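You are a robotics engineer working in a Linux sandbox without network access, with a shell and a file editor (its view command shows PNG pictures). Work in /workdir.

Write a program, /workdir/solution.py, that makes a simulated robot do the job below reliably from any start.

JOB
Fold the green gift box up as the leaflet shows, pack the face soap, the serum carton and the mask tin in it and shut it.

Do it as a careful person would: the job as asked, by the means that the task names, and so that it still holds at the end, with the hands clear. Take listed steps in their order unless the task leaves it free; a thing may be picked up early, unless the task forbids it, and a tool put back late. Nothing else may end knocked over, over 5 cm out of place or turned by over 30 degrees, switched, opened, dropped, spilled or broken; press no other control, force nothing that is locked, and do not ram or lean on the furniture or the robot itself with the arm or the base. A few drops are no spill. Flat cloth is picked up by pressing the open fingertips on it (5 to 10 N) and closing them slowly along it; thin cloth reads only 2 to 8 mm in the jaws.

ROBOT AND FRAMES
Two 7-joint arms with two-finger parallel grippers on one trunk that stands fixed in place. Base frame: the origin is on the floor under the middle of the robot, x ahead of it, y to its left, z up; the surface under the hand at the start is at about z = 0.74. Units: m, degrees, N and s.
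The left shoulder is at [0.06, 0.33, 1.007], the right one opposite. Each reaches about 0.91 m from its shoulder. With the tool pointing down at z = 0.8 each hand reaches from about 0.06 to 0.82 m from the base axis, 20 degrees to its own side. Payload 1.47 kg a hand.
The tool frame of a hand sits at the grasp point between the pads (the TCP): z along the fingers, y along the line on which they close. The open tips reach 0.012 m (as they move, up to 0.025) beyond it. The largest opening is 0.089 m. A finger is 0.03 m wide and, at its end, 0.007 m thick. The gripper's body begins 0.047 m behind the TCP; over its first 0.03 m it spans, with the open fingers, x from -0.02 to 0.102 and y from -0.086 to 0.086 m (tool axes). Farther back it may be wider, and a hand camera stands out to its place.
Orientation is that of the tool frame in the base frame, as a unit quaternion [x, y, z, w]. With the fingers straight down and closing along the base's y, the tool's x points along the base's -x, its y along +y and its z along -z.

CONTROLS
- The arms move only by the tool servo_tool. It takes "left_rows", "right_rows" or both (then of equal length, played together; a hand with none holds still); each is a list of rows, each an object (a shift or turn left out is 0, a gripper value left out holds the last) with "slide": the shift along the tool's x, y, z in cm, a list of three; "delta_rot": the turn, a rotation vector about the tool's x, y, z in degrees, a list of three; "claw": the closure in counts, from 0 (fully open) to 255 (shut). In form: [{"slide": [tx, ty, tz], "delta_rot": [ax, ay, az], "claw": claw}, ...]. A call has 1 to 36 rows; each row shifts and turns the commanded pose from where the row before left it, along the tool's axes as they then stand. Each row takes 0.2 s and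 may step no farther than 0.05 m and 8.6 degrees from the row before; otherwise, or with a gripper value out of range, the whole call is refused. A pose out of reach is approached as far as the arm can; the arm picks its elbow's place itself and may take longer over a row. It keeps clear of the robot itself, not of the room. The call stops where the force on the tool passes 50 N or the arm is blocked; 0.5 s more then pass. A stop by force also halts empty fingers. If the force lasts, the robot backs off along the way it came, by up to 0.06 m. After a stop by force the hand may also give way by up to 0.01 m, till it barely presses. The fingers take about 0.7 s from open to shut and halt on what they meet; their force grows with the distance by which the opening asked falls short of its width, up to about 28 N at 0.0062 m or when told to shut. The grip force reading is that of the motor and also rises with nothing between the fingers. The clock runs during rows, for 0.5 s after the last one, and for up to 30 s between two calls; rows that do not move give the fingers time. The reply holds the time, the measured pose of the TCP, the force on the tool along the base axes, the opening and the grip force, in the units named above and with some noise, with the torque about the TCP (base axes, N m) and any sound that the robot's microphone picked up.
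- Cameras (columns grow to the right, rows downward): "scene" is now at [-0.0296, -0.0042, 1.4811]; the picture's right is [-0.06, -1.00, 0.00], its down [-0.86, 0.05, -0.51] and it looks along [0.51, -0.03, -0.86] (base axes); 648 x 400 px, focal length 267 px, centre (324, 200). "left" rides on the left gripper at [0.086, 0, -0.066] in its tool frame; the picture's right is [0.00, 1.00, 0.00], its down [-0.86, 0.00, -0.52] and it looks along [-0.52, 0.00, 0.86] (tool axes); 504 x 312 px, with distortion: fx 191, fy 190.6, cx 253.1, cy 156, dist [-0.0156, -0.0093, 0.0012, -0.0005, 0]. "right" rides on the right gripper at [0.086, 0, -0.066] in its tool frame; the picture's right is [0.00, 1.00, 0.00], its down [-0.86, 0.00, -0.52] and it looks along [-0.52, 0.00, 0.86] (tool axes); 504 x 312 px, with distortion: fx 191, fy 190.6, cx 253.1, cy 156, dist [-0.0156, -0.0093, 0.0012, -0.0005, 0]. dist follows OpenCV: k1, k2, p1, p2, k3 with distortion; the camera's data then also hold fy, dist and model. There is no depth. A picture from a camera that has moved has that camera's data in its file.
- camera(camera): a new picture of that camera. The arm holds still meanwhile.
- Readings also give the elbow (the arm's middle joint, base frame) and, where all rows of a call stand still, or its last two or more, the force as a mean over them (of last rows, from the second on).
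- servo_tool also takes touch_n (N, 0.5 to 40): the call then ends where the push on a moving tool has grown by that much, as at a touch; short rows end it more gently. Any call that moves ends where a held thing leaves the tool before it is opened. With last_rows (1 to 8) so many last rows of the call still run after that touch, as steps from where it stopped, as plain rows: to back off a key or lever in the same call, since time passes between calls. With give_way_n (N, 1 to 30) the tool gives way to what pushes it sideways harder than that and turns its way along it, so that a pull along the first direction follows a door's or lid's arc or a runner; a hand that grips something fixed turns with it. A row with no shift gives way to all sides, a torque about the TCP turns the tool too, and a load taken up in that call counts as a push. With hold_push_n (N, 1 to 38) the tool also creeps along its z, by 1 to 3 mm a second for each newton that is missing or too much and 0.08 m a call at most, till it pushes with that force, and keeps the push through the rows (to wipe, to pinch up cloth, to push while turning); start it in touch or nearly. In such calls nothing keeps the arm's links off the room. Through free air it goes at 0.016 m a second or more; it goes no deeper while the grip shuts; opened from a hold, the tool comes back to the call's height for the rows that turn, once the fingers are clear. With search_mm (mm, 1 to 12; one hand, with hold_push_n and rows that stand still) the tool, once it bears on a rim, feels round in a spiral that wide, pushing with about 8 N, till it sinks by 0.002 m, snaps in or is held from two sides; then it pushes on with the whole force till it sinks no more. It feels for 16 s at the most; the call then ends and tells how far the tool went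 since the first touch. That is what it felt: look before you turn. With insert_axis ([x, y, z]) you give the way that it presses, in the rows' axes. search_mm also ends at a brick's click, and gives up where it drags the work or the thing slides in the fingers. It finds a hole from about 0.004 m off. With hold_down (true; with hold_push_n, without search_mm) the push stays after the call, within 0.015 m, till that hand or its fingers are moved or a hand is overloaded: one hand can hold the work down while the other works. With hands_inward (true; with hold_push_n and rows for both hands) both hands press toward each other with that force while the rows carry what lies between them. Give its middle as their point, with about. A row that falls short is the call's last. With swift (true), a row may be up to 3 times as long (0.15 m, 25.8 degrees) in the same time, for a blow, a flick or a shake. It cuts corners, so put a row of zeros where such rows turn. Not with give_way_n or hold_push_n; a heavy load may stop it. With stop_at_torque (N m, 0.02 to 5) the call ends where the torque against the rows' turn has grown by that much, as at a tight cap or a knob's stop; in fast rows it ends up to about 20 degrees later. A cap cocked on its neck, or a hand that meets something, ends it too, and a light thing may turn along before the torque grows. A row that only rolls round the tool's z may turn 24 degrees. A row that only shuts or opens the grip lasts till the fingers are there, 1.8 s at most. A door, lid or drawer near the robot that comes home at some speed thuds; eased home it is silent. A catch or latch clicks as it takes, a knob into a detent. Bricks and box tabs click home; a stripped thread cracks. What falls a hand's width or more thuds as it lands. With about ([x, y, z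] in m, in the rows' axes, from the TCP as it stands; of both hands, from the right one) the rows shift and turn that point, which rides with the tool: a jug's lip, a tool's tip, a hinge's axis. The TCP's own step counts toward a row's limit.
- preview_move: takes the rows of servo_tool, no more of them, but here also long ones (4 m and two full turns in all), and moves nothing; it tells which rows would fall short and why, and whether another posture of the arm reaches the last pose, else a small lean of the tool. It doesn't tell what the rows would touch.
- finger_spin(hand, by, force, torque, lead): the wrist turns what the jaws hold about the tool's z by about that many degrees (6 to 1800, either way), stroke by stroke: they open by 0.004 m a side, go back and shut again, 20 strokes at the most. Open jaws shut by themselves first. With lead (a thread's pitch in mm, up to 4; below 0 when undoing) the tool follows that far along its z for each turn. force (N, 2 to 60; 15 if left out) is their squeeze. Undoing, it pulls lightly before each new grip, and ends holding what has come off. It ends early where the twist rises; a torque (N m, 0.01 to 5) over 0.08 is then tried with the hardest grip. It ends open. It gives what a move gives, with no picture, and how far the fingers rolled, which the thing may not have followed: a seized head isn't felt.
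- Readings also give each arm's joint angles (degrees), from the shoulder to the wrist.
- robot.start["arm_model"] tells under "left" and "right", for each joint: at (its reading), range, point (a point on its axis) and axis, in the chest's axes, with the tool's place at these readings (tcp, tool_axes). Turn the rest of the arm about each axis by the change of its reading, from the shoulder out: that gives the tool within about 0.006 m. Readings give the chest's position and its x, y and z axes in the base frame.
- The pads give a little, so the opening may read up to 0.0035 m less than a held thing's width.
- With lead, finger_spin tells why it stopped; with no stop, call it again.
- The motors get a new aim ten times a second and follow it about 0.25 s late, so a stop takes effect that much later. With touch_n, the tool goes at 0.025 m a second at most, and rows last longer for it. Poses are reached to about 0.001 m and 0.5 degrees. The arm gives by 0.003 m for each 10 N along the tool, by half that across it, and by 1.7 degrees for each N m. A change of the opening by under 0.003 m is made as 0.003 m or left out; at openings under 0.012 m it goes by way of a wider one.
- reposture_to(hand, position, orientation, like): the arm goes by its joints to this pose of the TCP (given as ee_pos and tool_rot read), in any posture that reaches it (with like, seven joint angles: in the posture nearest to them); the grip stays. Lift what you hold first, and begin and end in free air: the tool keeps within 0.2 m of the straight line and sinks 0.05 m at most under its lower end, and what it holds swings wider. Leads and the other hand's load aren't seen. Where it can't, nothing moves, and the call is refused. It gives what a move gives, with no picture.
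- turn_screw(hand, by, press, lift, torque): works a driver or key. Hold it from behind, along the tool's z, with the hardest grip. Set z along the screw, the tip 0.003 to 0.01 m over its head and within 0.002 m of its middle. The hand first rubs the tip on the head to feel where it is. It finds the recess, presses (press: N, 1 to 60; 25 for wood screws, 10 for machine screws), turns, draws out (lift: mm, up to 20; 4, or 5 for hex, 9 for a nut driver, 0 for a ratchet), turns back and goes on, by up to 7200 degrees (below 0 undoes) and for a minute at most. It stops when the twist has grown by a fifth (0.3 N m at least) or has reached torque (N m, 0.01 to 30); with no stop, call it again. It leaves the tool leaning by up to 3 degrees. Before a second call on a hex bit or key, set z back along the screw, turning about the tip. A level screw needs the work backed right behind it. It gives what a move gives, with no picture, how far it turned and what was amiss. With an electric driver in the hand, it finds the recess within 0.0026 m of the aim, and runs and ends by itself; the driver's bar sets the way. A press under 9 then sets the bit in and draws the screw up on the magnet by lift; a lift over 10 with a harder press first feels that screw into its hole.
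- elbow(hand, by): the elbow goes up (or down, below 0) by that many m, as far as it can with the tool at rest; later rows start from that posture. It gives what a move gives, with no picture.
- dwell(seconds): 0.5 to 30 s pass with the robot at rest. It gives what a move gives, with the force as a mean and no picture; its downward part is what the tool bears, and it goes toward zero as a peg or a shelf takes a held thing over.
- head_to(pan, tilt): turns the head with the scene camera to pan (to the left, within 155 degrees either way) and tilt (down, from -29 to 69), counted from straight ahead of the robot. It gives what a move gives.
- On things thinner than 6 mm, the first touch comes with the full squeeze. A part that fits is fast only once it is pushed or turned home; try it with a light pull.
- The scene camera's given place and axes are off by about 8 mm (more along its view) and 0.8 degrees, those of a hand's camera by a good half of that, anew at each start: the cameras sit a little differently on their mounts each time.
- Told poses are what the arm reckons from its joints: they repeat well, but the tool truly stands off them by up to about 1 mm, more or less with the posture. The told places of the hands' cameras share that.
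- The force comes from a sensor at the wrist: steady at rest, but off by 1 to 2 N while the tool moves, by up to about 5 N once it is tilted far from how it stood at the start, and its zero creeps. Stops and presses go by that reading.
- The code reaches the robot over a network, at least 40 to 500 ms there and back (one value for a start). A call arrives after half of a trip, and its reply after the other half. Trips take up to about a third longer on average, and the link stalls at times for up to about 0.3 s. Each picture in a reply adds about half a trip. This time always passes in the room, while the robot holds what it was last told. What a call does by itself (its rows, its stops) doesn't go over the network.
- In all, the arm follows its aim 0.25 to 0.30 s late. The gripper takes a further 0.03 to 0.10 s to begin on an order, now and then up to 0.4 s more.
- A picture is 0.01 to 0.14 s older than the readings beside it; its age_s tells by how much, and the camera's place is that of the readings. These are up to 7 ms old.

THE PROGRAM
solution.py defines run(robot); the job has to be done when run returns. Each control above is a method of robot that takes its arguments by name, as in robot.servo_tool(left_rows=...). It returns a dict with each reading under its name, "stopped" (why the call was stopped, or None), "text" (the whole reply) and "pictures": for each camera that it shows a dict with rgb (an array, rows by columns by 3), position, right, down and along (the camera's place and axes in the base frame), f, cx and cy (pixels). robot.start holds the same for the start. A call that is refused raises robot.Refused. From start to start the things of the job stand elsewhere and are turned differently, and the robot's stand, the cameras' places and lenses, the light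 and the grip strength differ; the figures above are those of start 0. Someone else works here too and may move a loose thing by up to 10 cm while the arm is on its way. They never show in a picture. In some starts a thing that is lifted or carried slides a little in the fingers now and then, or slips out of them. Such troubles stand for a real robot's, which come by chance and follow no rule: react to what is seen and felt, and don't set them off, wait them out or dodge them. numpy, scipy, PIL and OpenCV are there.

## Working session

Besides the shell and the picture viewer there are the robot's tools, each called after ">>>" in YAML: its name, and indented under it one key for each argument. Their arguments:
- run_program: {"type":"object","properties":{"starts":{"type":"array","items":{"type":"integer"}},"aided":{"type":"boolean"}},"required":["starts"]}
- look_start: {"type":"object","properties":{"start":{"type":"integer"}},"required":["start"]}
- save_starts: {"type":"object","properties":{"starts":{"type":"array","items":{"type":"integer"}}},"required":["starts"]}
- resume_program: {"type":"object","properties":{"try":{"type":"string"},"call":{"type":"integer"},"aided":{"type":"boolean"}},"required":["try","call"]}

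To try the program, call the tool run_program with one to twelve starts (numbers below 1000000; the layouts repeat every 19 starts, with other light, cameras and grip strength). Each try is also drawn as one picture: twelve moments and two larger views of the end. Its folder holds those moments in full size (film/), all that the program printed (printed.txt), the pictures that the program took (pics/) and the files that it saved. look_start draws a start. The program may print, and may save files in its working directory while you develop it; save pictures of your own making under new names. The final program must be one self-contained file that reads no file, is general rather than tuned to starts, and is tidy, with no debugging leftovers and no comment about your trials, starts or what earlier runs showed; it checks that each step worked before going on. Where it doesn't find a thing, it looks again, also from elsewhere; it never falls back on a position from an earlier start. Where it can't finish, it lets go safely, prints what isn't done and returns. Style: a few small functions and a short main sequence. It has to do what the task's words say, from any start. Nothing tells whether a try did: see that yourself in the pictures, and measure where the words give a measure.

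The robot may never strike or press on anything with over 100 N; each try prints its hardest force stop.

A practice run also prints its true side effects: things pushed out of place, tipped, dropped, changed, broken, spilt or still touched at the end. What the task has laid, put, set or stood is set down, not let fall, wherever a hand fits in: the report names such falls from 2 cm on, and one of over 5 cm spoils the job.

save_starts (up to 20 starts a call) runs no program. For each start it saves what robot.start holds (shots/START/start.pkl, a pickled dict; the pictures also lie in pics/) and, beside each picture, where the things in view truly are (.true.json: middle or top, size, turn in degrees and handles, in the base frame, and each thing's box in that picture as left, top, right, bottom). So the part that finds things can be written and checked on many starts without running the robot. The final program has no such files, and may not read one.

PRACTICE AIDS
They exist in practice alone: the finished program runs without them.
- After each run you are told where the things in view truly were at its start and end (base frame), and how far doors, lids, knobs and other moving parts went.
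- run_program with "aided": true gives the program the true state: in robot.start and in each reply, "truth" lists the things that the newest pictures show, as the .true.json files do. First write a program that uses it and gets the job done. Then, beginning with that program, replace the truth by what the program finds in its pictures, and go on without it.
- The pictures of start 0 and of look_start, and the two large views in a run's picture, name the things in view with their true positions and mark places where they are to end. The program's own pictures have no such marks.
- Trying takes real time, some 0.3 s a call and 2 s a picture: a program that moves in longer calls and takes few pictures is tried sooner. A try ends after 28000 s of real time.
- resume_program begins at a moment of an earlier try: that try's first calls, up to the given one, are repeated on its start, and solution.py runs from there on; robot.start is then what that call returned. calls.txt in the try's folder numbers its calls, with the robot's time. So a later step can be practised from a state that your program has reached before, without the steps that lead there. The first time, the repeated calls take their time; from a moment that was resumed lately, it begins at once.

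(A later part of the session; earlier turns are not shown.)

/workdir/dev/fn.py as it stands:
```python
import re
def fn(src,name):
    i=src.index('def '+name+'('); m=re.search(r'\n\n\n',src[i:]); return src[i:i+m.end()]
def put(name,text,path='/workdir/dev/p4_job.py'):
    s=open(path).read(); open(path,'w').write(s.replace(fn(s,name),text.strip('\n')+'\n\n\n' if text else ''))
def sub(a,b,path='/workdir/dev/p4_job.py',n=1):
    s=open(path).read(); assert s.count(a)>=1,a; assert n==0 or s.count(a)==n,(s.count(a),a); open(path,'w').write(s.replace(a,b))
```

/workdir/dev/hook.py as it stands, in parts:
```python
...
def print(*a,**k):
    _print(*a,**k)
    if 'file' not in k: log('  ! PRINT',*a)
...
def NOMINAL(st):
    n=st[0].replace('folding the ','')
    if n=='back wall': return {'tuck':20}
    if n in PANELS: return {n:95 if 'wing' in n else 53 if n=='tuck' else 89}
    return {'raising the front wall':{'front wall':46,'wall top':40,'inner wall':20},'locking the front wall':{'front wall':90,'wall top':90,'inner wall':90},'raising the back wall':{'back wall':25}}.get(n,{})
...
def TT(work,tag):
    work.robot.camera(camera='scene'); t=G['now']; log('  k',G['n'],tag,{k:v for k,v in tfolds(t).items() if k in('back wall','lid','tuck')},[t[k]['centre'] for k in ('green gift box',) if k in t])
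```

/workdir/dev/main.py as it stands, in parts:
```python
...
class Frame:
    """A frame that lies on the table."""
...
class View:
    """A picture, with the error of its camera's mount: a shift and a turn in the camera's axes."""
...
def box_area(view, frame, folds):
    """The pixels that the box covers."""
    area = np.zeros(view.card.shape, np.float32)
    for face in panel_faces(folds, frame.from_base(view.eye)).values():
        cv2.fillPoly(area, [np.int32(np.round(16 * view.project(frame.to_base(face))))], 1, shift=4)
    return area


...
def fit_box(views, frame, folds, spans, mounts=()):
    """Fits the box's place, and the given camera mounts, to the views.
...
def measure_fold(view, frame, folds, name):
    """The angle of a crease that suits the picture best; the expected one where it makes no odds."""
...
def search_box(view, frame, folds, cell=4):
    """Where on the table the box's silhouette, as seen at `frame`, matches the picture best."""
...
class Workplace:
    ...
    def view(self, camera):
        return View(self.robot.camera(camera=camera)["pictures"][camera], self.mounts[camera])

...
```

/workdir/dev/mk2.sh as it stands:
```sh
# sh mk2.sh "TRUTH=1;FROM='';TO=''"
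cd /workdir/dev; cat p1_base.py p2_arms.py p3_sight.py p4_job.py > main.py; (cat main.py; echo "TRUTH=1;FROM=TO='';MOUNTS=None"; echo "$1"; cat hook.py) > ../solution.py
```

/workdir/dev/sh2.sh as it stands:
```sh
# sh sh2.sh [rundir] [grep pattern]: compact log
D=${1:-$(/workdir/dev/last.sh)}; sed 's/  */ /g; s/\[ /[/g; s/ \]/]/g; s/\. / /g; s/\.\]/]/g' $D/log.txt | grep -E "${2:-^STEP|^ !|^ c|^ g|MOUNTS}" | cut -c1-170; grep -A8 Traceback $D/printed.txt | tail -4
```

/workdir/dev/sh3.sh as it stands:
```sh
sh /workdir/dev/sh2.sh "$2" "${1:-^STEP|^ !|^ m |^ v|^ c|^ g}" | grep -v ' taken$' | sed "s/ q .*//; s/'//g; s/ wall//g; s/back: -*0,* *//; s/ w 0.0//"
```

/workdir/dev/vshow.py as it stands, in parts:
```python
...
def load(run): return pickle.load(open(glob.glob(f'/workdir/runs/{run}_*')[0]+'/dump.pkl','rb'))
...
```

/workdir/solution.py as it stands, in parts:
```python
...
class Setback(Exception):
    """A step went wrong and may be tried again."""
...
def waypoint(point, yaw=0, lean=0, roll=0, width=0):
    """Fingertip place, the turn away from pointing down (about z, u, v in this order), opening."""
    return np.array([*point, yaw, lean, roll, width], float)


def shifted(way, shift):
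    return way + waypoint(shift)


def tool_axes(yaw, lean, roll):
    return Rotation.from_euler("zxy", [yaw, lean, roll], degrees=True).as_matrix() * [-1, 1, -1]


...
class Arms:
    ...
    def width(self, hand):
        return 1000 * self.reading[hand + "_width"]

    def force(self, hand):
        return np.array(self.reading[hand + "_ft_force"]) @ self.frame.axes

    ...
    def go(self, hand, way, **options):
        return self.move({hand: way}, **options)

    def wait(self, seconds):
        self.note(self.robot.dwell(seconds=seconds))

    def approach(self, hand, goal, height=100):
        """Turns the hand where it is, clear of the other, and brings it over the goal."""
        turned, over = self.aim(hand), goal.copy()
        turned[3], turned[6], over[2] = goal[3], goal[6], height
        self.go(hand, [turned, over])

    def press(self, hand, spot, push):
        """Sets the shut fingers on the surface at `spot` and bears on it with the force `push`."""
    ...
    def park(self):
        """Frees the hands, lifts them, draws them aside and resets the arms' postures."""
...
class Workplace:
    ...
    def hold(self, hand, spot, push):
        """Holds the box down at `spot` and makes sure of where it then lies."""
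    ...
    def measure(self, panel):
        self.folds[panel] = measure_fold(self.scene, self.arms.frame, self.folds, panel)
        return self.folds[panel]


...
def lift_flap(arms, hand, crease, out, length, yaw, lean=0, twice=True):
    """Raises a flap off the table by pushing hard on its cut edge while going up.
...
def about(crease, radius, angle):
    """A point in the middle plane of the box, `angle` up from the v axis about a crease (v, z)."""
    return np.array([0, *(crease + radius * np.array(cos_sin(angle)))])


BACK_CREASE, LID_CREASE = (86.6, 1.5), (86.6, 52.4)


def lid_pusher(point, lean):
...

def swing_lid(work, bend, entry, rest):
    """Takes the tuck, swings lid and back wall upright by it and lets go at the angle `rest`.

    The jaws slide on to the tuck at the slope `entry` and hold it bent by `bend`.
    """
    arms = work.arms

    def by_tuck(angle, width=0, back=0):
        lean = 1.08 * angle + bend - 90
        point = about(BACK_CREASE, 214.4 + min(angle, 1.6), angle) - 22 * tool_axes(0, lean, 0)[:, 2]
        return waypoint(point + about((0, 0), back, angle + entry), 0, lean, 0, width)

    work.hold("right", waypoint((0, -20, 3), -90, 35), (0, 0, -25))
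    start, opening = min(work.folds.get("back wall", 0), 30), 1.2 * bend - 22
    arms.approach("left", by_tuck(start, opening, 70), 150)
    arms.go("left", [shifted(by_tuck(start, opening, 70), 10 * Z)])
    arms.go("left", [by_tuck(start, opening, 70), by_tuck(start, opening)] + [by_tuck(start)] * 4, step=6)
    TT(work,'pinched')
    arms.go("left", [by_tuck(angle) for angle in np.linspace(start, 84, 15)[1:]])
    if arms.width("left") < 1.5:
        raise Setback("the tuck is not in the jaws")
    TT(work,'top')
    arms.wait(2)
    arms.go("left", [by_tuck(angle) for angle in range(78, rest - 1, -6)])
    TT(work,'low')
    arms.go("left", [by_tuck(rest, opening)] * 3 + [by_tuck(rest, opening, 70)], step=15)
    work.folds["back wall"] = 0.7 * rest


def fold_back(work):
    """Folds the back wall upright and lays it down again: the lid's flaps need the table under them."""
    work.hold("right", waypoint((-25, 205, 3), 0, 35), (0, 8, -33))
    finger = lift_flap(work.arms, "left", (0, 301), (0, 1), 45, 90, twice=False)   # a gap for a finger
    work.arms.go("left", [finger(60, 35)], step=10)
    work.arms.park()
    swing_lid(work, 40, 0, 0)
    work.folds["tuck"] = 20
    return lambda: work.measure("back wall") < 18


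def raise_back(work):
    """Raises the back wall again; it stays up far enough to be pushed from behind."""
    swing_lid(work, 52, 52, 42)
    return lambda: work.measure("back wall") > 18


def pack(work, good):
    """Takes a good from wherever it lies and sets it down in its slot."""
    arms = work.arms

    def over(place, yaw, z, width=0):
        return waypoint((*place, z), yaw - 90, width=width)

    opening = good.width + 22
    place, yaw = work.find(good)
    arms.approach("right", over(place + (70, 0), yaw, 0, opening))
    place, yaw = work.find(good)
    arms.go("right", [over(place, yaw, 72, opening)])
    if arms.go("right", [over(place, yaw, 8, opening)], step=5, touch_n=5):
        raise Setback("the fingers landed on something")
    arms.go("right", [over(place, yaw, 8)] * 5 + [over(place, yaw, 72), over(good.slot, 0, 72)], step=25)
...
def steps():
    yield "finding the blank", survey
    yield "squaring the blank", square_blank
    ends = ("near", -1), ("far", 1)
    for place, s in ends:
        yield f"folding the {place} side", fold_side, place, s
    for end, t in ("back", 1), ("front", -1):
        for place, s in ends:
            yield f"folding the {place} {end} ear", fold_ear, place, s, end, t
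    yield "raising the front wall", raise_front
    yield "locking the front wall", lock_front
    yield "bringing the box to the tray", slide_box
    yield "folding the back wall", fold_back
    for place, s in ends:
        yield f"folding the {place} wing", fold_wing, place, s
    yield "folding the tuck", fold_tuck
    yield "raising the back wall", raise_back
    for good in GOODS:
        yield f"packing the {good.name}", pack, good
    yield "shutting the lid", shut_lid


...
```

```bash
cd /workdir/dev; python3 - <<'E'
from fn import *
put('swing_lid','''
def by_tuck(angle, bend, width=0, off=22):
    """Jaws round the tuck, which they hold bent by `bend`, with the lid raised by `angle`."""
    lean = 1.08 * angle + bend - 90
    point = about(BACK_CREASE, 214.4 + min(angle, 1.6), angle) - off * tool_axes(0, lean, 0)[:, 2]
    return waypoint(point, 0, lean, 0, width)


def swing_lid(work, start, top, bend):
    """Grips the tuck and swings lid and back wall up by it; they spring part of the way back."""
    arms = work.arms
    arms.go("left", [by_tuck(start, bend)] * 4)
    if arms.width("left") < 1.5:
        raise Setback("the fingers missed the tuck")
    arms.go("left", [by_tuck(angle, bend) for angle in np.linspace(start, top, 15)[1:]])
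    TT(work,'top')
    arms.wait(2)
    arms.go("left", [by_tuck(angle, bend) for angle in np.linspace(top, 42, 9)[1:]])
    arms.go("left", [by_tuck(42, bend, 30)] * 3 + [by_tuck(42, bend, 30, 90)])
    work.folds["back wall"] = 30
    return lambda: work.measure("back wall") > 18
''')
put('fold_back','''
def fold_back(work):
    """Lifts the tuck's edge enough for a finger to get under it, and folds the back wall upright."""
    arms = work.arms
    work.hold("right", waypoint((-25, 205, 3), 0, 35), (0, 8, -33))
    finger = lift_flap(arms, "left", (0, 301), (0, 1), 45, 90, twice=False)
    arms.go("left", [finger(60, 35)], step=10)
    arms.park()
    work.folds["tuck"] = 20
    work.hold("right", waypoint((0, -20, 3), -90, 35), (0, 0, -25))
    start = work.folds.get("back wall", 0)
    jaws = by_tuck(start, 40, 26)
    arms.approach("left", shifted(jaws, 60 * Y), 150)
    arms.go("left", [shifted(jaws, (0, 60, 10))])
    arms.go("left", [shifted(jaws, 60 * Y), jaws], step=6)
    return swing_lid(work, start, 96, 40)


def lay_lid_down(work):
    """Presses the lid flat for a while, because its flaps need the table under them to be folded."""
    spot = waypoint((0, 150, 3), 0, -20)
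    work.hold("right", waypoint((0, -20, 3), -90, 35), (0, 0, -25))
    work.arms.approach("left", spot, 190)
    work.arms.go("left", [shifted(spot, 10 * Z)], step=15)
    work.arms.press("left", spot, -20 * Z)
    TT(work,'pressed')
    work.arms.wait(25)
    TT(work,'pressed')
    work.folds["back wall"] = 0
    return lambda: work.measure("back wall") < 6
''')
put('raise_back','''
def raise_back(work):
    """Raises the back wall again; it stays up far enough to be pushed from behind."""
    work.hold("right", waypoint((0, -20, 3), -90, 35), (0, 0, -25))
    start = min(work.measure("back wall"), 30)
    work.arms.go("left", [by_tuck(start, 52, 40, 130), by_tuck(start, 52, 40)])
    return swing_lid(work, start, 84, 52)
''')
sub('''    yield "folding the back wall", fold_back
''','''    yield "folding the back wall", fold_back
    yield "laying the lid down", lay_lid_down
''')
sub("if n=='back wall': return {'tuck':20}","if n=='back wall': return {'tuck':20,'back wall':30}\n    if n.startswith('laying'): return {'back wall':0}",'hook.py')
E
sh mk2.sh "TRUTH=0;FROM='folding the back wall';TO='';MOUNTS=$(cat m27.txt)"; python3 -m py_compile ../solution.py
cat > ang.py <<'E'
import pickle,sys,glob
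for R in sorted(glob.glob('/workdir/runs/'+sys.argv[1]+'*')):
    D=pickle.load(open(R+'/dump.pkl','rb')); print(R[14:],end=' '); st=None
    for d in D:
        T=d['T']; s=''.join(w[0] for w in d['step'].split() if w!='the')
        if s in ('fbw','lld','fnw','ffw','ft','rbw') and 'back wall' in T:
            if s!=st: print('|',s,end=' '); st=s
            print(f"{T['back wall']['now']:.0f}/{T.get('lid',{}).get('now',99):.0f}/{T.get('tuck',{}).get('now',-1):.0f}",end=' ')
    print()
E
```

```text
(no output)
```

>>> resume_program:
  try: "062_start27"
  call: 226
  aided: true

```text
start 27: the program ran to its end; ended at 1024 s after 222 calls; force stops 0; side effects: none; picture: runs/065_start27/film.png
truly, at the start (base frame, m): green gift box middle [0.403, 0.211, 0.741], turned 8.0 degrees; face soap middle [0.299, -0.158, 0.754], turned -90.0 degrees; green gift box inside top [0.403, 0.213, 0.743], turned 8.0 degrees; serum carton middle [0.384, -0.167, 0.755], turned -101.0 degrees; mask tin middle [0.468, -0.176, 0.754], turned -96.0 degrees; green gift box front wall middle [0.419, 0.1, 0.741], turned to -0.0 degrees (shut 90.0, open 0.0); green gift box wall top middle [0.423, 0.071, 0.741], turned to -0.0 degrees (shut 90.0, open 0.0); green gift box right side middle [0.525, 0.228, 0.741], turned to 0.0 degrees (shut 90.0, open 0.0); green gift box right front ear middle [0.54, 0.116, 0.741], turned to -0.0 degrees (shut 90.0, open 0.0); green gift box inner wall middle [0.427, 0.043, 0.741], turned to -0.0 degrees (shut 90.0, open 0.0); green gift box left side middle [0.282, 0.194, 0.741], turned to 0.0 degrees (shut 90.0, open 0.0); green gift box back wall middle [0.388, 0.322, 0.741], turned to -0.0 degrees (shut 90.0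, open 0.0); green gift box left front ear middle [0.298, 0.083, 0.741], turned to -0.0 degrees (shut 90.0, open 0.0); green gift box right back ear middle [0.509, 0.338, 0.741], turned to 0.0 degrees (shut 90.0, open 0.0); gift box leaflet middle [0.708, 0.211, 0.873], turned -89.0 degrees; green gift box left back ear middle [0.267, 0.305, 0.741], turned to 0.0 degrees (shut 90.0, open 0.0)
truly, at the end (base frame, m): towel middle [0.622, -0.388, 0.761], its own corners [[0.533, -0.356, 0.743], [0.656, -0.431, 0.743], [0.766, -0.408, 0.743], [0.54, -0.32, 0.743]], 26% lying open; white goods tray middle [0.384, -0.167, 0.745], turned -96.0 degrees; green gift box wall top middle [0.402, -0.052, 0.793], turned to 86.6 degrees (shut 90.0, open 0.0); green gift box front wall middle [0.402, -0.055, 0.767], turned to 89.4 degrees (shut 90.0, open 0.0); green gift box inner wall middle [0.402, -0.048, 0.768], turned to 92.5 degrees (shut 90.0, open 0.0); green gift box lid flap middle [0.402, -0.044, 0.768], turned to 86.2 degrees (shut 90.0, open 0.0); green gift box right side middle [0.496, 0.035, 0.767], turned to 89.8 degrees (shut 90.0, open 0.0); green gift box right lid wing middle [0.489, 0.039, 0.771], turned to 96.7 degrees (shut 90.0, open 0.0); green gift box lid middle [0.399, 0.039, 0.791], turned to 93.6 degrees (shut 90.0, open 0.0); green gift box left lid wing middle [0.31, 0.033, 0.771], turned to 96.6 degrees (shut 90.0, open 0.0); green gift box left side middle [0.303, 0.029, 0.767], turned to 89.8 degrees (shut 90.0, open 0.0); green gift box back wall middle [0.397, 0.119, 0.767], turned to 87.6 degrees (shut 90.0, open 0.0); gift box leaflet middle [0.708, 0.211, 0.873], turned -89.0 degrees
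truly, parts that move: green gift box front wall turns from 90 (shut) to 0 (open) degrees: -0 at the start, -0 to 89.5 on the way, 89.4 at the end; green gift box wall top turns from 90 (shut) to 0 (open) degrees: -0 at the start, -0 to 86.6 on the way, 86.6 at the end; green gift box right side turns from 90 (shut) to 0 (open) degrees: 0 at the start, 0 to 89.9 on the way, 89.8 at the end; green gift box right front ear turns from 90 (shut) to 0 (open) degrees: -0 at the start, -0 to 89.6 on the way, 89.6 at the end; green gift box inner wall turns from 90 (shut) to 0 (open) degrees: -0 at the start, -0 to 92.6 on the way, 92.5 at the end; green gift box left side turns from 90 (shut) to 0 (open) degrees: 0 at the start, 0 to 89.9 on the way, 89.8 at the end; green gift box back wall turns from 90 (shut) to 0 (open) degrees: -0 at the start, -0.2 to 90.5 on the way, 87.6 at the end; green gift box left front ear turns from 90 (shut) to 0 (open) degrees: -0 at the start, -0 to 89.6 on the way, 89.6 at the end
```

```bash
cd /workdir; sh dev/sh3.sh '^STEP|^ !|^ k|^ c' runs/065_start27 | cut -c1-150 | head -56;  python3 dev/ang.py 065
```

```text
 c 2 true [401 25 0] err [0.4 -2.3 -0.1] {wall top: 87, front: 90, inner: 92, far side: 90, near front ear: 90}
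STEP folding the back 2
 c 4 true [401 25 0] err [0.6 -2.4 -0.1] {near back ear: 89, far back ear: 88, near side: 90}
 c 11 true [402 25 0] err [-0.3 -2.4 -0.1] 
 c 23 true [400 23 -0.5] err [0.3 -2.4 0.2] 
 c 28 true [400 23 -0.5] err [0.5 -2.4 0.3] 
 k 34 top {tuck: 42.1, lid: 8.2, back: 89.7} [[0.402, 0.023, 0.745]]
 c 41 true [400 24 0] err [0.1 -4.1 -1] {tuck: 22}
 k 41 back 36 true 36.4
STEP laying the lid down 41
 c 43 true [400 24 0] err [-0.4 -2.5 -0] {back: 36}
 c 49 true [400 24 0] err [-0.2 -2.5 0] 
 k 55 pressed {.0, lid: 0.0} [[0.4, 0.024, 0.741]]
 k 57 pressed {.0, lid: 0.0} [[0.4, 0.024, 0.741]]
 c 61 true [400 24 0] err [-0.4 -2.2 -0] 
 k 61 back 0 true -0.0
STEP folding the near wing 61
 c 63 true [400 24 0] err [-0.3 -2.1 -0] {}
 c 69 true [398 26 0] err [0.3 -2.4 0.2] 
 c 87 true [399 26 0.5] err [0.1 -2.2 -0.1] {near wing: 97}
 k 87 [-2994, -399]
STEP folding the far wing 87
 c 89 true [399 26 0.5] err [0.3 -2.4 -0.1] 
 c 96 true [399 26 0.5] err [0.7 -2.1 -0.1] 
 c 113 true [402 26 1.1] err [-0.6 -1.4 0.1] {far front ear: 90, far wing: 97}
 k 113 [-2421, -110]
STEP folding the tuck 113
 c 115 true [402 26 1.1] err [-0.2 -1.7 0.1] 
 c 122 true [402 27 1.1] err [-0 -2.5 0.2] 
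 c 139 true [401 26 1.1] err [0.1 -2.5 0] {tuck: 57}
 k 139 [-63, -38]
STEP raising the back 139
 c 141 true [401 26 1.1] err [0.2 -2.6 0] 
 c 147 true [401 26 1.1] err [0.5 -2.5 0] 
 k 147 back 0 true 0.7
 k 151 top {tuck: 54.9, lid: 6.3, back: 79.7} [[0.401, 0.027, 0.743]]
 c 158 true [400 27 1.1] err [0.4 0.2 1.9] {tuck: 54}
 k 158 back 30 true 24.2
STEP packing the face soap 158
 c 159 true [400 27 1.1] err [0.2 0 1.9] 
 c 161 true [400 27 1.1] err [0 -0.9 1.8] {back: 24}
 c 165 true [400 27 1.1] err [1.2 0.7 2.2] 
 c 172 true [400 27 1.1] err [0.2 0.2 1.9] 
STEP packing the serum carton 172
 c 173 true [400 27 1.1] err [0.3 0.2 1.9] 
 c 175 true [400 27 1.1] err [0.2 -0.2 1.9] 
 c 179 true [400 27 1.1] err [0.4 -0.6 2] 
 c 186 true [400 27 1.1] err [0 0.1 1.8] 
STEP packing the mask tin 186
 c 187 true [400 27 1.1] err [-0.1 -0.4 1.8] 
 c 189 true [400 27 1.1] err [0.1 0.1 1.8] 
 c 193 true [400 27 1.1] err [0.1 0.2 1.9] 
 c 200 true [400 27 1.1] err [0.1 -0 1.9] 
STEP shutting the lid 200
 c 202 true [400 27 1.1] err [0.1 0.2 1.8] 
 c 207 true [400 27 1.1] err [0.1 0.2 1.8] 
065_start27 | fbw -0/0/0 -0/0/0 -0/0/-1 0/-0/-1 90/8/42 | lld 36/99/22 36/99/22 -0/0/-1 -0/0/-1 | fnw 0/-0/22 0/-0/22 0/-0/22 | ffw 0/-0/22 0/0/22 0/0/22 | ft 0/-1/22 0/0/22 1/0/57 | rbw 1/-1/57 1/-1/57 80/6/55 
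```

```bash
cd /workdir/dev
cat > meas5.py <<'E'
import pickle,glob,time,sys
exec(open('main.py').read())
def tframe(T):
    g=T.get('green gift box')
    if not g: return None
    ax=[np.array(T[n]['axis'])*s for n,s in (('back wall',1),('front wall',-1),('lid',1)) if n in T and 'axis' in T[n]]
    yaw=np.degrees(np.arctan2(*np.mean(ax,0)[1::-1])) if ax else g['yaw']
    return Frame(*np.array(g['centre'][:2])*1000,740,np.clip(yaw,g['yaw']-.5,g['yaw']+.5))
def joint(view, frame, folds, name, mode):
    def agreement(angle):
        bent={**folds,name:angle}
        place,n=fit_box([view],frame,bent,(4,2))
        a=np.sum(box_area(view,place,bent)*(view.card-view.wood))
        return (a if mode==0 else a+5*n) - 0.25*abs(angle-folds[name])
    return max(range(0,101,2),key=agreement)
for R in sorted(glob.glob('../runs/06[1245]*')):
    D=pickle.load(open(R+'/dump.pkl','rb'))
    for i,d in enumerate(D):
        last=i==len(D)-1 or D[i+1]['step']!=d['step']
        if not(last and d['cam']=='scene' and ('back wall' in d['step'] or 'lid' in d['step'])): continue
        name='lid' if 'shut' in d['step'] else 'back wall'
        pic=dict(d['pic']); pic['rgb']=cv2.imdecode(pic['rgb'],1)
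        v=View(pic,d['mount']); k=Frame(*d['frame']); f=d['folds']
        fr,n=max((fit_box([v],g,f,(4,2,1.5)) for g in (k,search_box(v,k,f))),key=lambda x:x[1])
        tr=[e['T'][name]['now'] for e in D[i:i+4] if name in e['T']]
        t=tframe(d['T']) ; out=[]
        for a in measure_fold(v,fr,f,name),joint(v,fr,f,name,0),joint(v,fr,f,name,1):
            g,n=fit_box([v],fr,{**f,name:a},(4,2,1.5)); out.append(f"{a:3d} n{n} "+(str(np.round([*(g.origin-t.origin)[:2],g.yaw-t.yaw],1)) if t else ''))
        print(R[8:],d['step'][:7],tr[:1],' | '.join(out),flush=True)
E
time python3 meas5.py
```

```text
061_start20 raising [31.5]  30 n276 [ 2.4 -2.5  0.4] |  32 n266 [ 2.2 -2.7  1.2] |  30 n276 [ 2.4 -2.5  0.4]
061_start20 shuttin [94.0]  92 n180 [ 3.  -2.3  0.6] |  96 n161 [ 2.7 -2.3  0.5] |  90 n187 [ 2.8 -2.2  0.5]
061_start22 raising [30.6]  30 n263 [ 2.  -2.2  0.1] |  32 n258 [ 1.7 -1.2  0.8] |  30 n263 [ 2.  -2.2  0.1]
061_start22 shuttin [94.1]  92 n206 [1.6 0.3 0.1] | 100 n171 [ 0.8 -1.5  0.3] |  90 n207 [ 1.2 -1.4 -0. ]
061_start24 raising [31.6]  32 n264 [ 0.5 -2.1  0.4] |  34 n251 [ 0.2 -1.1  1.1] |  32 n264 [ 0.5 -2.1  0.4]
061_start24 shuttin [93.6]  92 n171 [ 1.  -0.8  0.3] |  90 n196 [ 0.4 -1.8 -0.1] |  90 n196 [ 0.4 -1.8 -0.1]
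061_start25 raising [31.4]  32 n235 [ 0.2 -1.2  0.8] |  34 n220 [-0.2 -0.9  1.4] |  30 n254 [ 0.3 -1.8  0. ]
061_start25 shuttin [93.8] 100 n159 [-0.1  1.   0.5] |  92 n188 [0.5 1.  0.5] |  90 n205 [ 0.1 -0.9  0.7]
062_start23 raising [30.7]  28 n240 [ 2.6 -4.  -0.5] |  32 n252 [ 2.2 -2.2  1.1] |  32 n252 [ 2.2 -2.2  1.1]
062_start23 shuttin [93.8]  92 n184 [ 3.  -0.6  0.2] |  92 n184 [ 3.  -0.6  0.2] |  90 n206 [ 2.5 -2.8  0.2]
062_start26 raising [30.9]  32 n257 [ 0.6 -2.3  1.1] |  32 n257 [ 0.6 -2.3  1.1] |  30 n265 [ 1.  -3.   0.3]
062_start26 shuttin [93.5]  96 n197 [ 0.2 -2.1  0.3] |  98 n183 [ 0.1 -0.   0. ] |  90 n247 [ 0.3 -2.1  0. ]
062_start27 raising [31.3]  32 n249 [ 0.6 -2.2  0.4] |  34 n232 [ 0.3 -2.1  1. ] |  30 n257 [ 0.7 -3.  -0.3]
062_start27 shuttin [93.5]  92 n209 [ 0.9 -1.5  0. ] |  96 n177 [ 0.4 -1.5  0. ] |  92 n209 [ 0.9 -1.5  0. ]
062_start28 raising [30.5]  30 n234 [ 2.5 -1.4  0.5] |  32 n230 [ 2.  -1.6  1.4] |  32 n230 [ 2.  -1.6  1.4]
062_start28 shuttin [93.5]  92 n158 [ 2.9  1.7 -0.2] |  88 n195 [ 1.8  1.4 -0.6] |  90 n187 [ 2.6  1.6 -0.3]
062_start31 raising [31.2]  32 n257 [-0.8 -0.4  0.6] |  30 n241 [-0.5 -1.2 -0.1] |  32 n257 [-0.8 -0.4  0.6]
062_start31 shuttin [93.6]  94 n182 [-0.   1.1 -0.1] |  92 n202 [0.2 0.9 0.1] |  92 n202 [0.2 0.9 0.1]
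064_start27 folding [5.3]   0 n229 [-0.  -1.1 -0.8] |   0 n229 [-0.  -1.1 -0.8] |   2 n259 [-0.  -2.  -0.3]
064_start27 raising []  30 n261 [ 0.4 -2.5 -0.1] |  34 n228 [ 0.2 -1.2  1.2] |  30 n261 [ 0.4 -2.5 -0.1]
065_start27 folding [36.3]  36 n251 [-0.5 -2.5 -0.1] |  38 n226 [-0.6 -1.1  0.4] |  38 n226 [-0.6 -1.1  0.4]
065_start27 laying  [0.2]   0 n258 [-0.4 -2.2 -0. ] |   0 n258 [-0.4 -2.2 -0. ] |   0 n258 [-0.4 -2.2 -0. ]
065_start27 raising [24.2]  30 n195 [0.4 0.2 1.9] |  16 n222 [ 1.  -3.6 -2.1] |  20 n263 [ 0.6 -3.4 -1.2]
065_start27 shuttin [93.6]  92 n228 [-0.  -0.9  0.1] |  94 n199 [-0.5 -0.8  0.1] |  90 n229 [-0.6 -0.8 -0.1]
real	1m46.228s
user	1m46.008s
sys	0m0.244s
```

```bash
cd /workdir/dev; python3 - <<'E'
from fn import *
sub("def swing_lid(work, start, top, bend):","def swing_lid(work, bend, start, top, seconds):")
sub("""    TT(work,'top')
    arms.wait(2)
""","""    TT(work,'top')
    arms.wait(seconds)
""")
sub("swing_lid(work, start, 96, 40)","swing_lid(work, 40, start, 96, 1)")
sub("swing_lid(work, start, 84, 52)","swing_lid(work, 52, start, 90, 8)")
sub("    TT(work,'pressed')\n","",n=0)
sub('work.folds["back wall"] = 30','work.folds["back wall"] = 32')
E
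sh mk2.sh "TRUTH=0;FROM='raising the back';TO='packing the serum';MOUNTS=$(cat m27.txt)"; python3 -m py_compile ../solution.py; sed -n '362,367p' ../runs/065_start27/calls.txt | cut -c1-120
```

```text
362 837.2 s servo_tool
363 838.3 s reposture_to
364 839.4 s reposture_to
365 839.7 s camera
366 843.2 s servo_tool
367 843.5 s camera
```

>>> resume_program:
  try: "065_start27"
  call: 365
  aided: true

```text
start 27: the program ran to its end; ended at 959 s after 54 calls; force stops 1, the hardest at 50 N; side effects: none; picture: runs/066_start27/film.png
truly, at the start (base frame, m): green gift box middle [0.403, 0.211, 0.741], turned 8.0 degrees; face soap middle [0.299, -0.158, 0.754], turned -90.0 degrees; green gift box inside top [0.403, 0.213, 0.743], turned 8.0 degrees; serum carton middle [0.384, -0.167, 0.755], turned -101.0 degrees; mask tin middle [0.468, -0.176, 0.754], turned -96.0 degrees; green gift box front wall middle [0.419, 0.1, 0.741], turned to -0.0 degrees (shut 90.0, open 0.0); green gift box wall top middle [0.423, 0.071, 0.741], turned to -0.0 degrees (shut 90.0, open 0.0); green gift box right side middle [0.525, 0.228, 0.741], turned to 0.0 degrees (shut 90.0, open 0.0); green gift box right front ear middle [0.54, 0.116, 0.741], turned to -0.0 degrees (shut 90.0, open 0.0); green gift box inner wall middle [0.427, 0.043, 0.741], turned to -0.0 degrees (shut 90.0, open 0.0); green gift box left side middle [0.282, 0.194, 0.741], turned to 0.0 degrees (shut 90.0, open 0.0); green gift box back wall middle [0.388, 0.322, 0.741], turned to -0.0 degrees (shut 90.0, open 0.0); green gift box left front ear middle [0.298, 0.083, 0.741], turned to -0.0 degrees (shut 90.0, open 0.0); green gift box right back ear middle [0.509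, 0.338, 0.741], turned to 0.0 degrees (shut 90.0, open 0.0); gift box leaflet middle [0.708, 0.211, 0.873], turned -89.0 degrees; green gift box left back ear middle [0.267, 0.305, 0.741], turned to 0.0 degrees (shut 90.0, open 0.0)
truly, at the end (base frame, m): green gift box middle [0.398, 0.011, 0.741], turned 1.0 degrees; face soap middle [0.362, -0.014, 0.753], turned -91.0 degrees; green gift box inside top [0.398, 0.013, 0.743], turned 1.0 degrees; serum carton middle [0.384, -0.167, 0.755], turned -101.0 degrees; mask tin middle [0.468, -0.176, 0.754], turned -96.0 degrees; green gift box lid flap middle [0.395, 0.268, 0.892], turned to 52.2 degrees (shut 90.0, open 0.0); green gift box wall top middle [0.399, -0.072, 0.793], turned to 86.5 degrees (shut 90.0, open 0.0); towel middle [0.622, -0.388, 0.761], its own corners [[0.533, -0.356, 0.743], [0.656, -0.431, 0.743], [0.766, -0.408, 0.743], [0.54, -0.32, 0.743]], 26% lying open; white goods tray middle [0.384, -0.167, 0.745], turned -96.0 degrees; green gift box front wall middle [0.399, -0.076, 0.767], turned to 89.4 degrees (shut 90.0, open 0.0); green gift box inner wall middle [0.398, -0.068, 0.768], turned to 92.6 degrees (shut 90.0, open 0.0); green gift box right side middle [0.494, 0.012, 0.767], turned to 89.8 degrees (shut 90.0, open 0.0); green gift box left front ear middle [0.331, -0.073, 0.767], turned to 89.6 degrees (shut 90.0, open 0.0); green gift box lid middle [0.396, 0.203, 0.822], turned to -0.1 degrees (shut 90.0, open 0.0); green gift box right lid wing middle [0.486, 0.195, 0.84], turned to 96.0 degrees (shut 90.0, open 0.0); green gift box left lid wing middle [0.306, 0.193, 0.84], turned to 96.4 degrees (shut 90.0, open 0.0)
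truly, parts that move: green gift box front wall turns from 90 (shut) to 0 (open) degrees: -0 at the start, -0 to 89.5 on the way, 89.4 at the end; green gift box wall top turns from 90 (shut) to 0 (open) degrees: -0 at the start, -0 to 86.6 on the way, 86.5 at the end; green gift box right side turns from 90 (shut) to 0 (open) degrees: 0 at the start, 0 to 89.9 on the way, 89.8 at the end; green gift box right front ear turns from 90 (shut) to 0 (open) degrees: -0 at the start, -0 to -0 on the way, -0 at the end; green gift box inner wall turns from 90 (shut) to 0 (open) degrees: -0 at the start, -0 to 92.6 on the way, 92.6 at the end; green gift box left side turns from 90 (shut) to 0 (open) degrees: 0 at the start, 0 to 89.9 on the way, 89.8 at the end; green gift box back wall turns from 90 (shut) to 0 (open) degrees: -0 at the start, -0.2 to 89.8 on the way, 37.4 at the end; green gift box left front ear turns from 90 (shut) to 0 (open) degrees: -0 at the start, -0 to 89.6 on the way, 89.6 at the end
raising the back wall: stopped in row 6 (right hand): the force on the tool passed its limit at 50 N (the readings are from after the stop); the commanded pose is now the measured one
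```

```bash
cd /workdir; sh dev/sh3.sh '^STEP|^ !|^ k|^ c|^ m .* L' runs/066_start27 | cut -c1-150 | head -30
```

```text
 c 2 true [401 25 1.1] err [0.2 -1 -0.2] {tuck: 57, top: 87, front: 89, inner: 93, near front ear: 90, far side: 90, far wing: 96, near wing
STEP raising the back 2
 c 4 true [401 25 1.1] err [0.3 -1 -0.2] {near side: 90, far back ear: 89, near back ear: 89}
 c 10 true [401 26 1.1] err [0.4 -1.8 -0.2] 
 k 10 back 0 true 1.2
 m 11 L [-0.1 314.3 18.7] e [-0 -0.2 -0.2] F [-2.2 -0.6 -0.7] w 40.0
 m 12 L [-0.1 314 19.4] e [-0 -0.5 0.6] F [-4 -0.6 -0.6] w 3.2
 m 13 L [-0.2 68.3 229.4] e [0 0.7 0.8] F [3.8 1.8 -7] w 3.2
 k 14 top {tuck: 55.5, lid: 6.2, back: 85.1} [[0.401, 0.027, 0.743]]
 ! 16 stopped in row 6 (right hand): the force on the tool passed its limit at 50 N (the readings are from after the stop); the commanded pose is now 
 m 16 L [-4.5 159.3 217.6] e [0 0 0] F [-0.5 2.4 -2.2] w 3.2
 ! PRINT raising the back: stopped in row 6 (right hand): the force on the tool passed its limit at 50 N (the readings are from after the stop); the c
 m 17 L [-3.2 155.2 213.3] e [0 0 0] F [0.8 -0 -0.5] w 3.2
 m 18 L [-3.6 157.2 211.5] e [-0.3 2.1 -1.7] F [0.5 0.9 0.6] w 16.0
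 m 19 L [6.7 467.2 218] e [0.8 1.6 -2] F [-1.2 -0.5 -0.1] w 16.0
 m 20 L [6.1 466.1 220.6] e [0 0.5 0.6] F [-1.1 -0.4 0] w 16.0
 c 23 true [398 11 0.6] err [0.5 -1.1 -0.7] {back: 32}
 c 29 true [398 11 0.6] err [0.4 -0.8 -0.8] 
 k 29 back 34 true 31.7
 m 30 L [-0.3 276 131] e [-0.2 0.2 -0.4] F [-0.6 -0.2 0.5] w 40.0
 m 31 L [-0.3 274 130.9] e [-0.2 -1.6 -0.5] F [0.8 -4.6 0.3] w 3.2
 m 32 L [1.5 69.1 227.9] e [1.9 1.5 -0.7] F [7.1 1.7 -7] w 3.2
 k 33 top {tuck: 56.4, lid: 4.8, back: 86.5} [[0.398, 0.012, 0.742]]
 m 35 L [0.1 241.3 169.5] e [-0.4 -2.7 1.7] F [1.5 -7 -6.4] w 3.2
 m 36 L [-0 235.3 236.3] e [-0 -0.3 1] F [0.2 -0.1 0.1] w 30.0
 m 37 L [-0.1 479.7 220.1] e [0.2 -0.2 0.1] F [-1 -0.6 0.1] w 30.0
 m 38 L [-0.5 479.8 219.7] e [-0.2 -0.1 -0.3] F [-0.8 -0.4 -0.1] w 30.0
 c 40 true [398 11 0.6] err [-0.2 -2.4 -2.2] {tuck: 52}
 k 40 back 36 true 37.4
STEP packing the face soap 40
```

```bash
cd /workdir; grep -n '^   m 1[0-7] \|^   m [5-9] R' runs/066_start27/log.txt | cut -c1-170; ls runs/066_start27/pics | head -20; python3 - <<'E'
import pickle,cv2,numpy as np
from PIL import Image
D=pickle.load(open('runs/066_start27/dump.pkl','rb'))
im=[cv2.imdecode(d['pic']['rgb'],1)[40:330,100:560] for d in D if d['n'] in (14,33)]
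Image.fromarray(np.hstack(im)).save('tmp/a.png')
E
```

```text
5:   m 5 R [  0.7 -19.4 101.2] e [0.7 0.6 1.2] F [-0.4  0.   0.8] w 0.0 q -8 2 44 140 60 30 -106
6:   m 6 R [  0.8 -19.   17.6] e [0.8 1.  0.7] F [-0.5  0.   0.8] w 0.0 q -6 21 44 138 67 15 -120
7:   m 7 R [  1.3 -20.3  10.9] e [1.3 2.8 6.5] F [-4.1 -1.1 13. ] w 0.0 q -6 23 44 138 67 14 -122
8:   m 8 R [  1.2 -20.4  10.9] e [ 3.5  5.5 11.9] F [-3.1  2.  24.9] w 0.0 q -7 23 45 138 69 13 -124
9:   m 9 R [  1.2 -20.4  10.9] e [ 5.2  4.5 12. ] F [-0.2  1.6 23.5] w 0.0 q -7 23 46 138 70 13 -125
12:   m 11 L [ -0.1 314.3  18.7] e [-0.  -0.2 -0.2] F [-2.2 -0.6 -0.7] w 40.0 q -113 87 80 142 -59 66 -161
13:   m 12 L [ -0.1 314.   19.4] e [-0.  -0.5  0.6] F [-4.  -0.6 -0.6] w 3.2 q -113 87 80 142 -59 66 -160
14:   m 13 L [ -0.2  68.3 229.4] e [0.  0.7 0.8] F [ 3.8  1.8 -7. ] w 3.2 q 17 41 54 82 -49 130 -107
17:   m 16 L [ -4.5 159.3 217.6] e [0. 0. 0.] F [-0.5  2.4 -2.2] w 3.2 q -40 -8 78 119 -18 85 -137
19:   m 17 L [ -3.2 155.2 213.3] e [0. 0. 0.] F [ 0.8 -0.  -0.5] w 3.2 q -40 -7 79 119 -19 84 -135
419_scene.json
419_scene.png
420_scene.json
420_scene.png
421_scene.json
421_scene.png
423_scene.json
423_scene.png
429_scene.json
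429_scene.png
433_scene.json
433_scene.png
442_scene.json
442_scene.png
448_scene.json
448_scene.png
452_scene.json
452_scene.png
459_scene.json
459_scene.png
```

View /workdir/tmp/a.png

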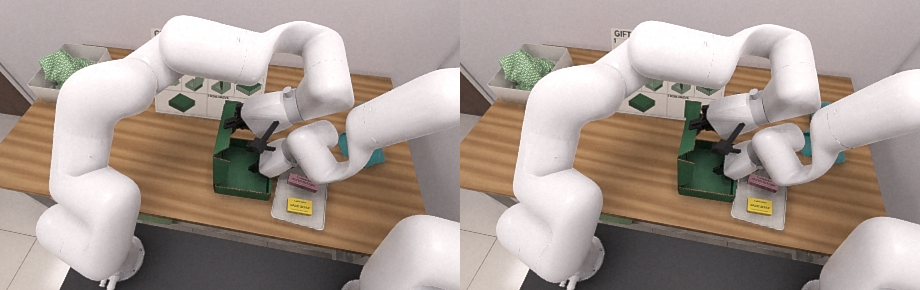

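```bash
cd /workdir/dev; python3 - <<'E'
from fn import *
sub("214.4 + min(angle, 1.6)","214.4")
sub("np.linspace(start, top, 15)[1:]","np.linspace(start, top, 30)[1:]")
sub("np.linspace(top, 42, 9)[1:]","np.linspace(top, 42, 18)[1:]")
sub("swing_lid(work, 52, start, 90, 8)","swing_lid(work, 52, start, 86, 10)")
sub('''waypoint((0, -20, 3), -90, 35), (0, 0, -25))''','''ON_FLOOR, (0, 0, -20))''',n=3)
sub('''BACK_CREASE, LID_CREASE = (86.6, 1.5), (86.6, 52.4)
''','''BACK_CREASE, LID_CREASE = (86.6, 1.5), (86.6, 52.4)
ON_FLOOR = waypoint((0, -20, 3), -90, 35)
''')
sub('''    arms.go("left", [by_tuck(42, bend, 30)] * 3''','''    TT(work,'low')
    arms.go("left", [by_tuck(42, bend, 30)] * 3''')
sub("""[t[k]['centre'] for k in ('green gift box',) if k in t])""","""[t[k]['centre'] for k in ('green gift box',) if k in t],'FR',work.arms.force('right'),'FL',work.arms.force('left'))""",'hook.py')
E
sh mk2.sh "TRUTH=0;FROM=TO=''"; python3 -m py_compile ../solution.py
```

```text
(no output)
```

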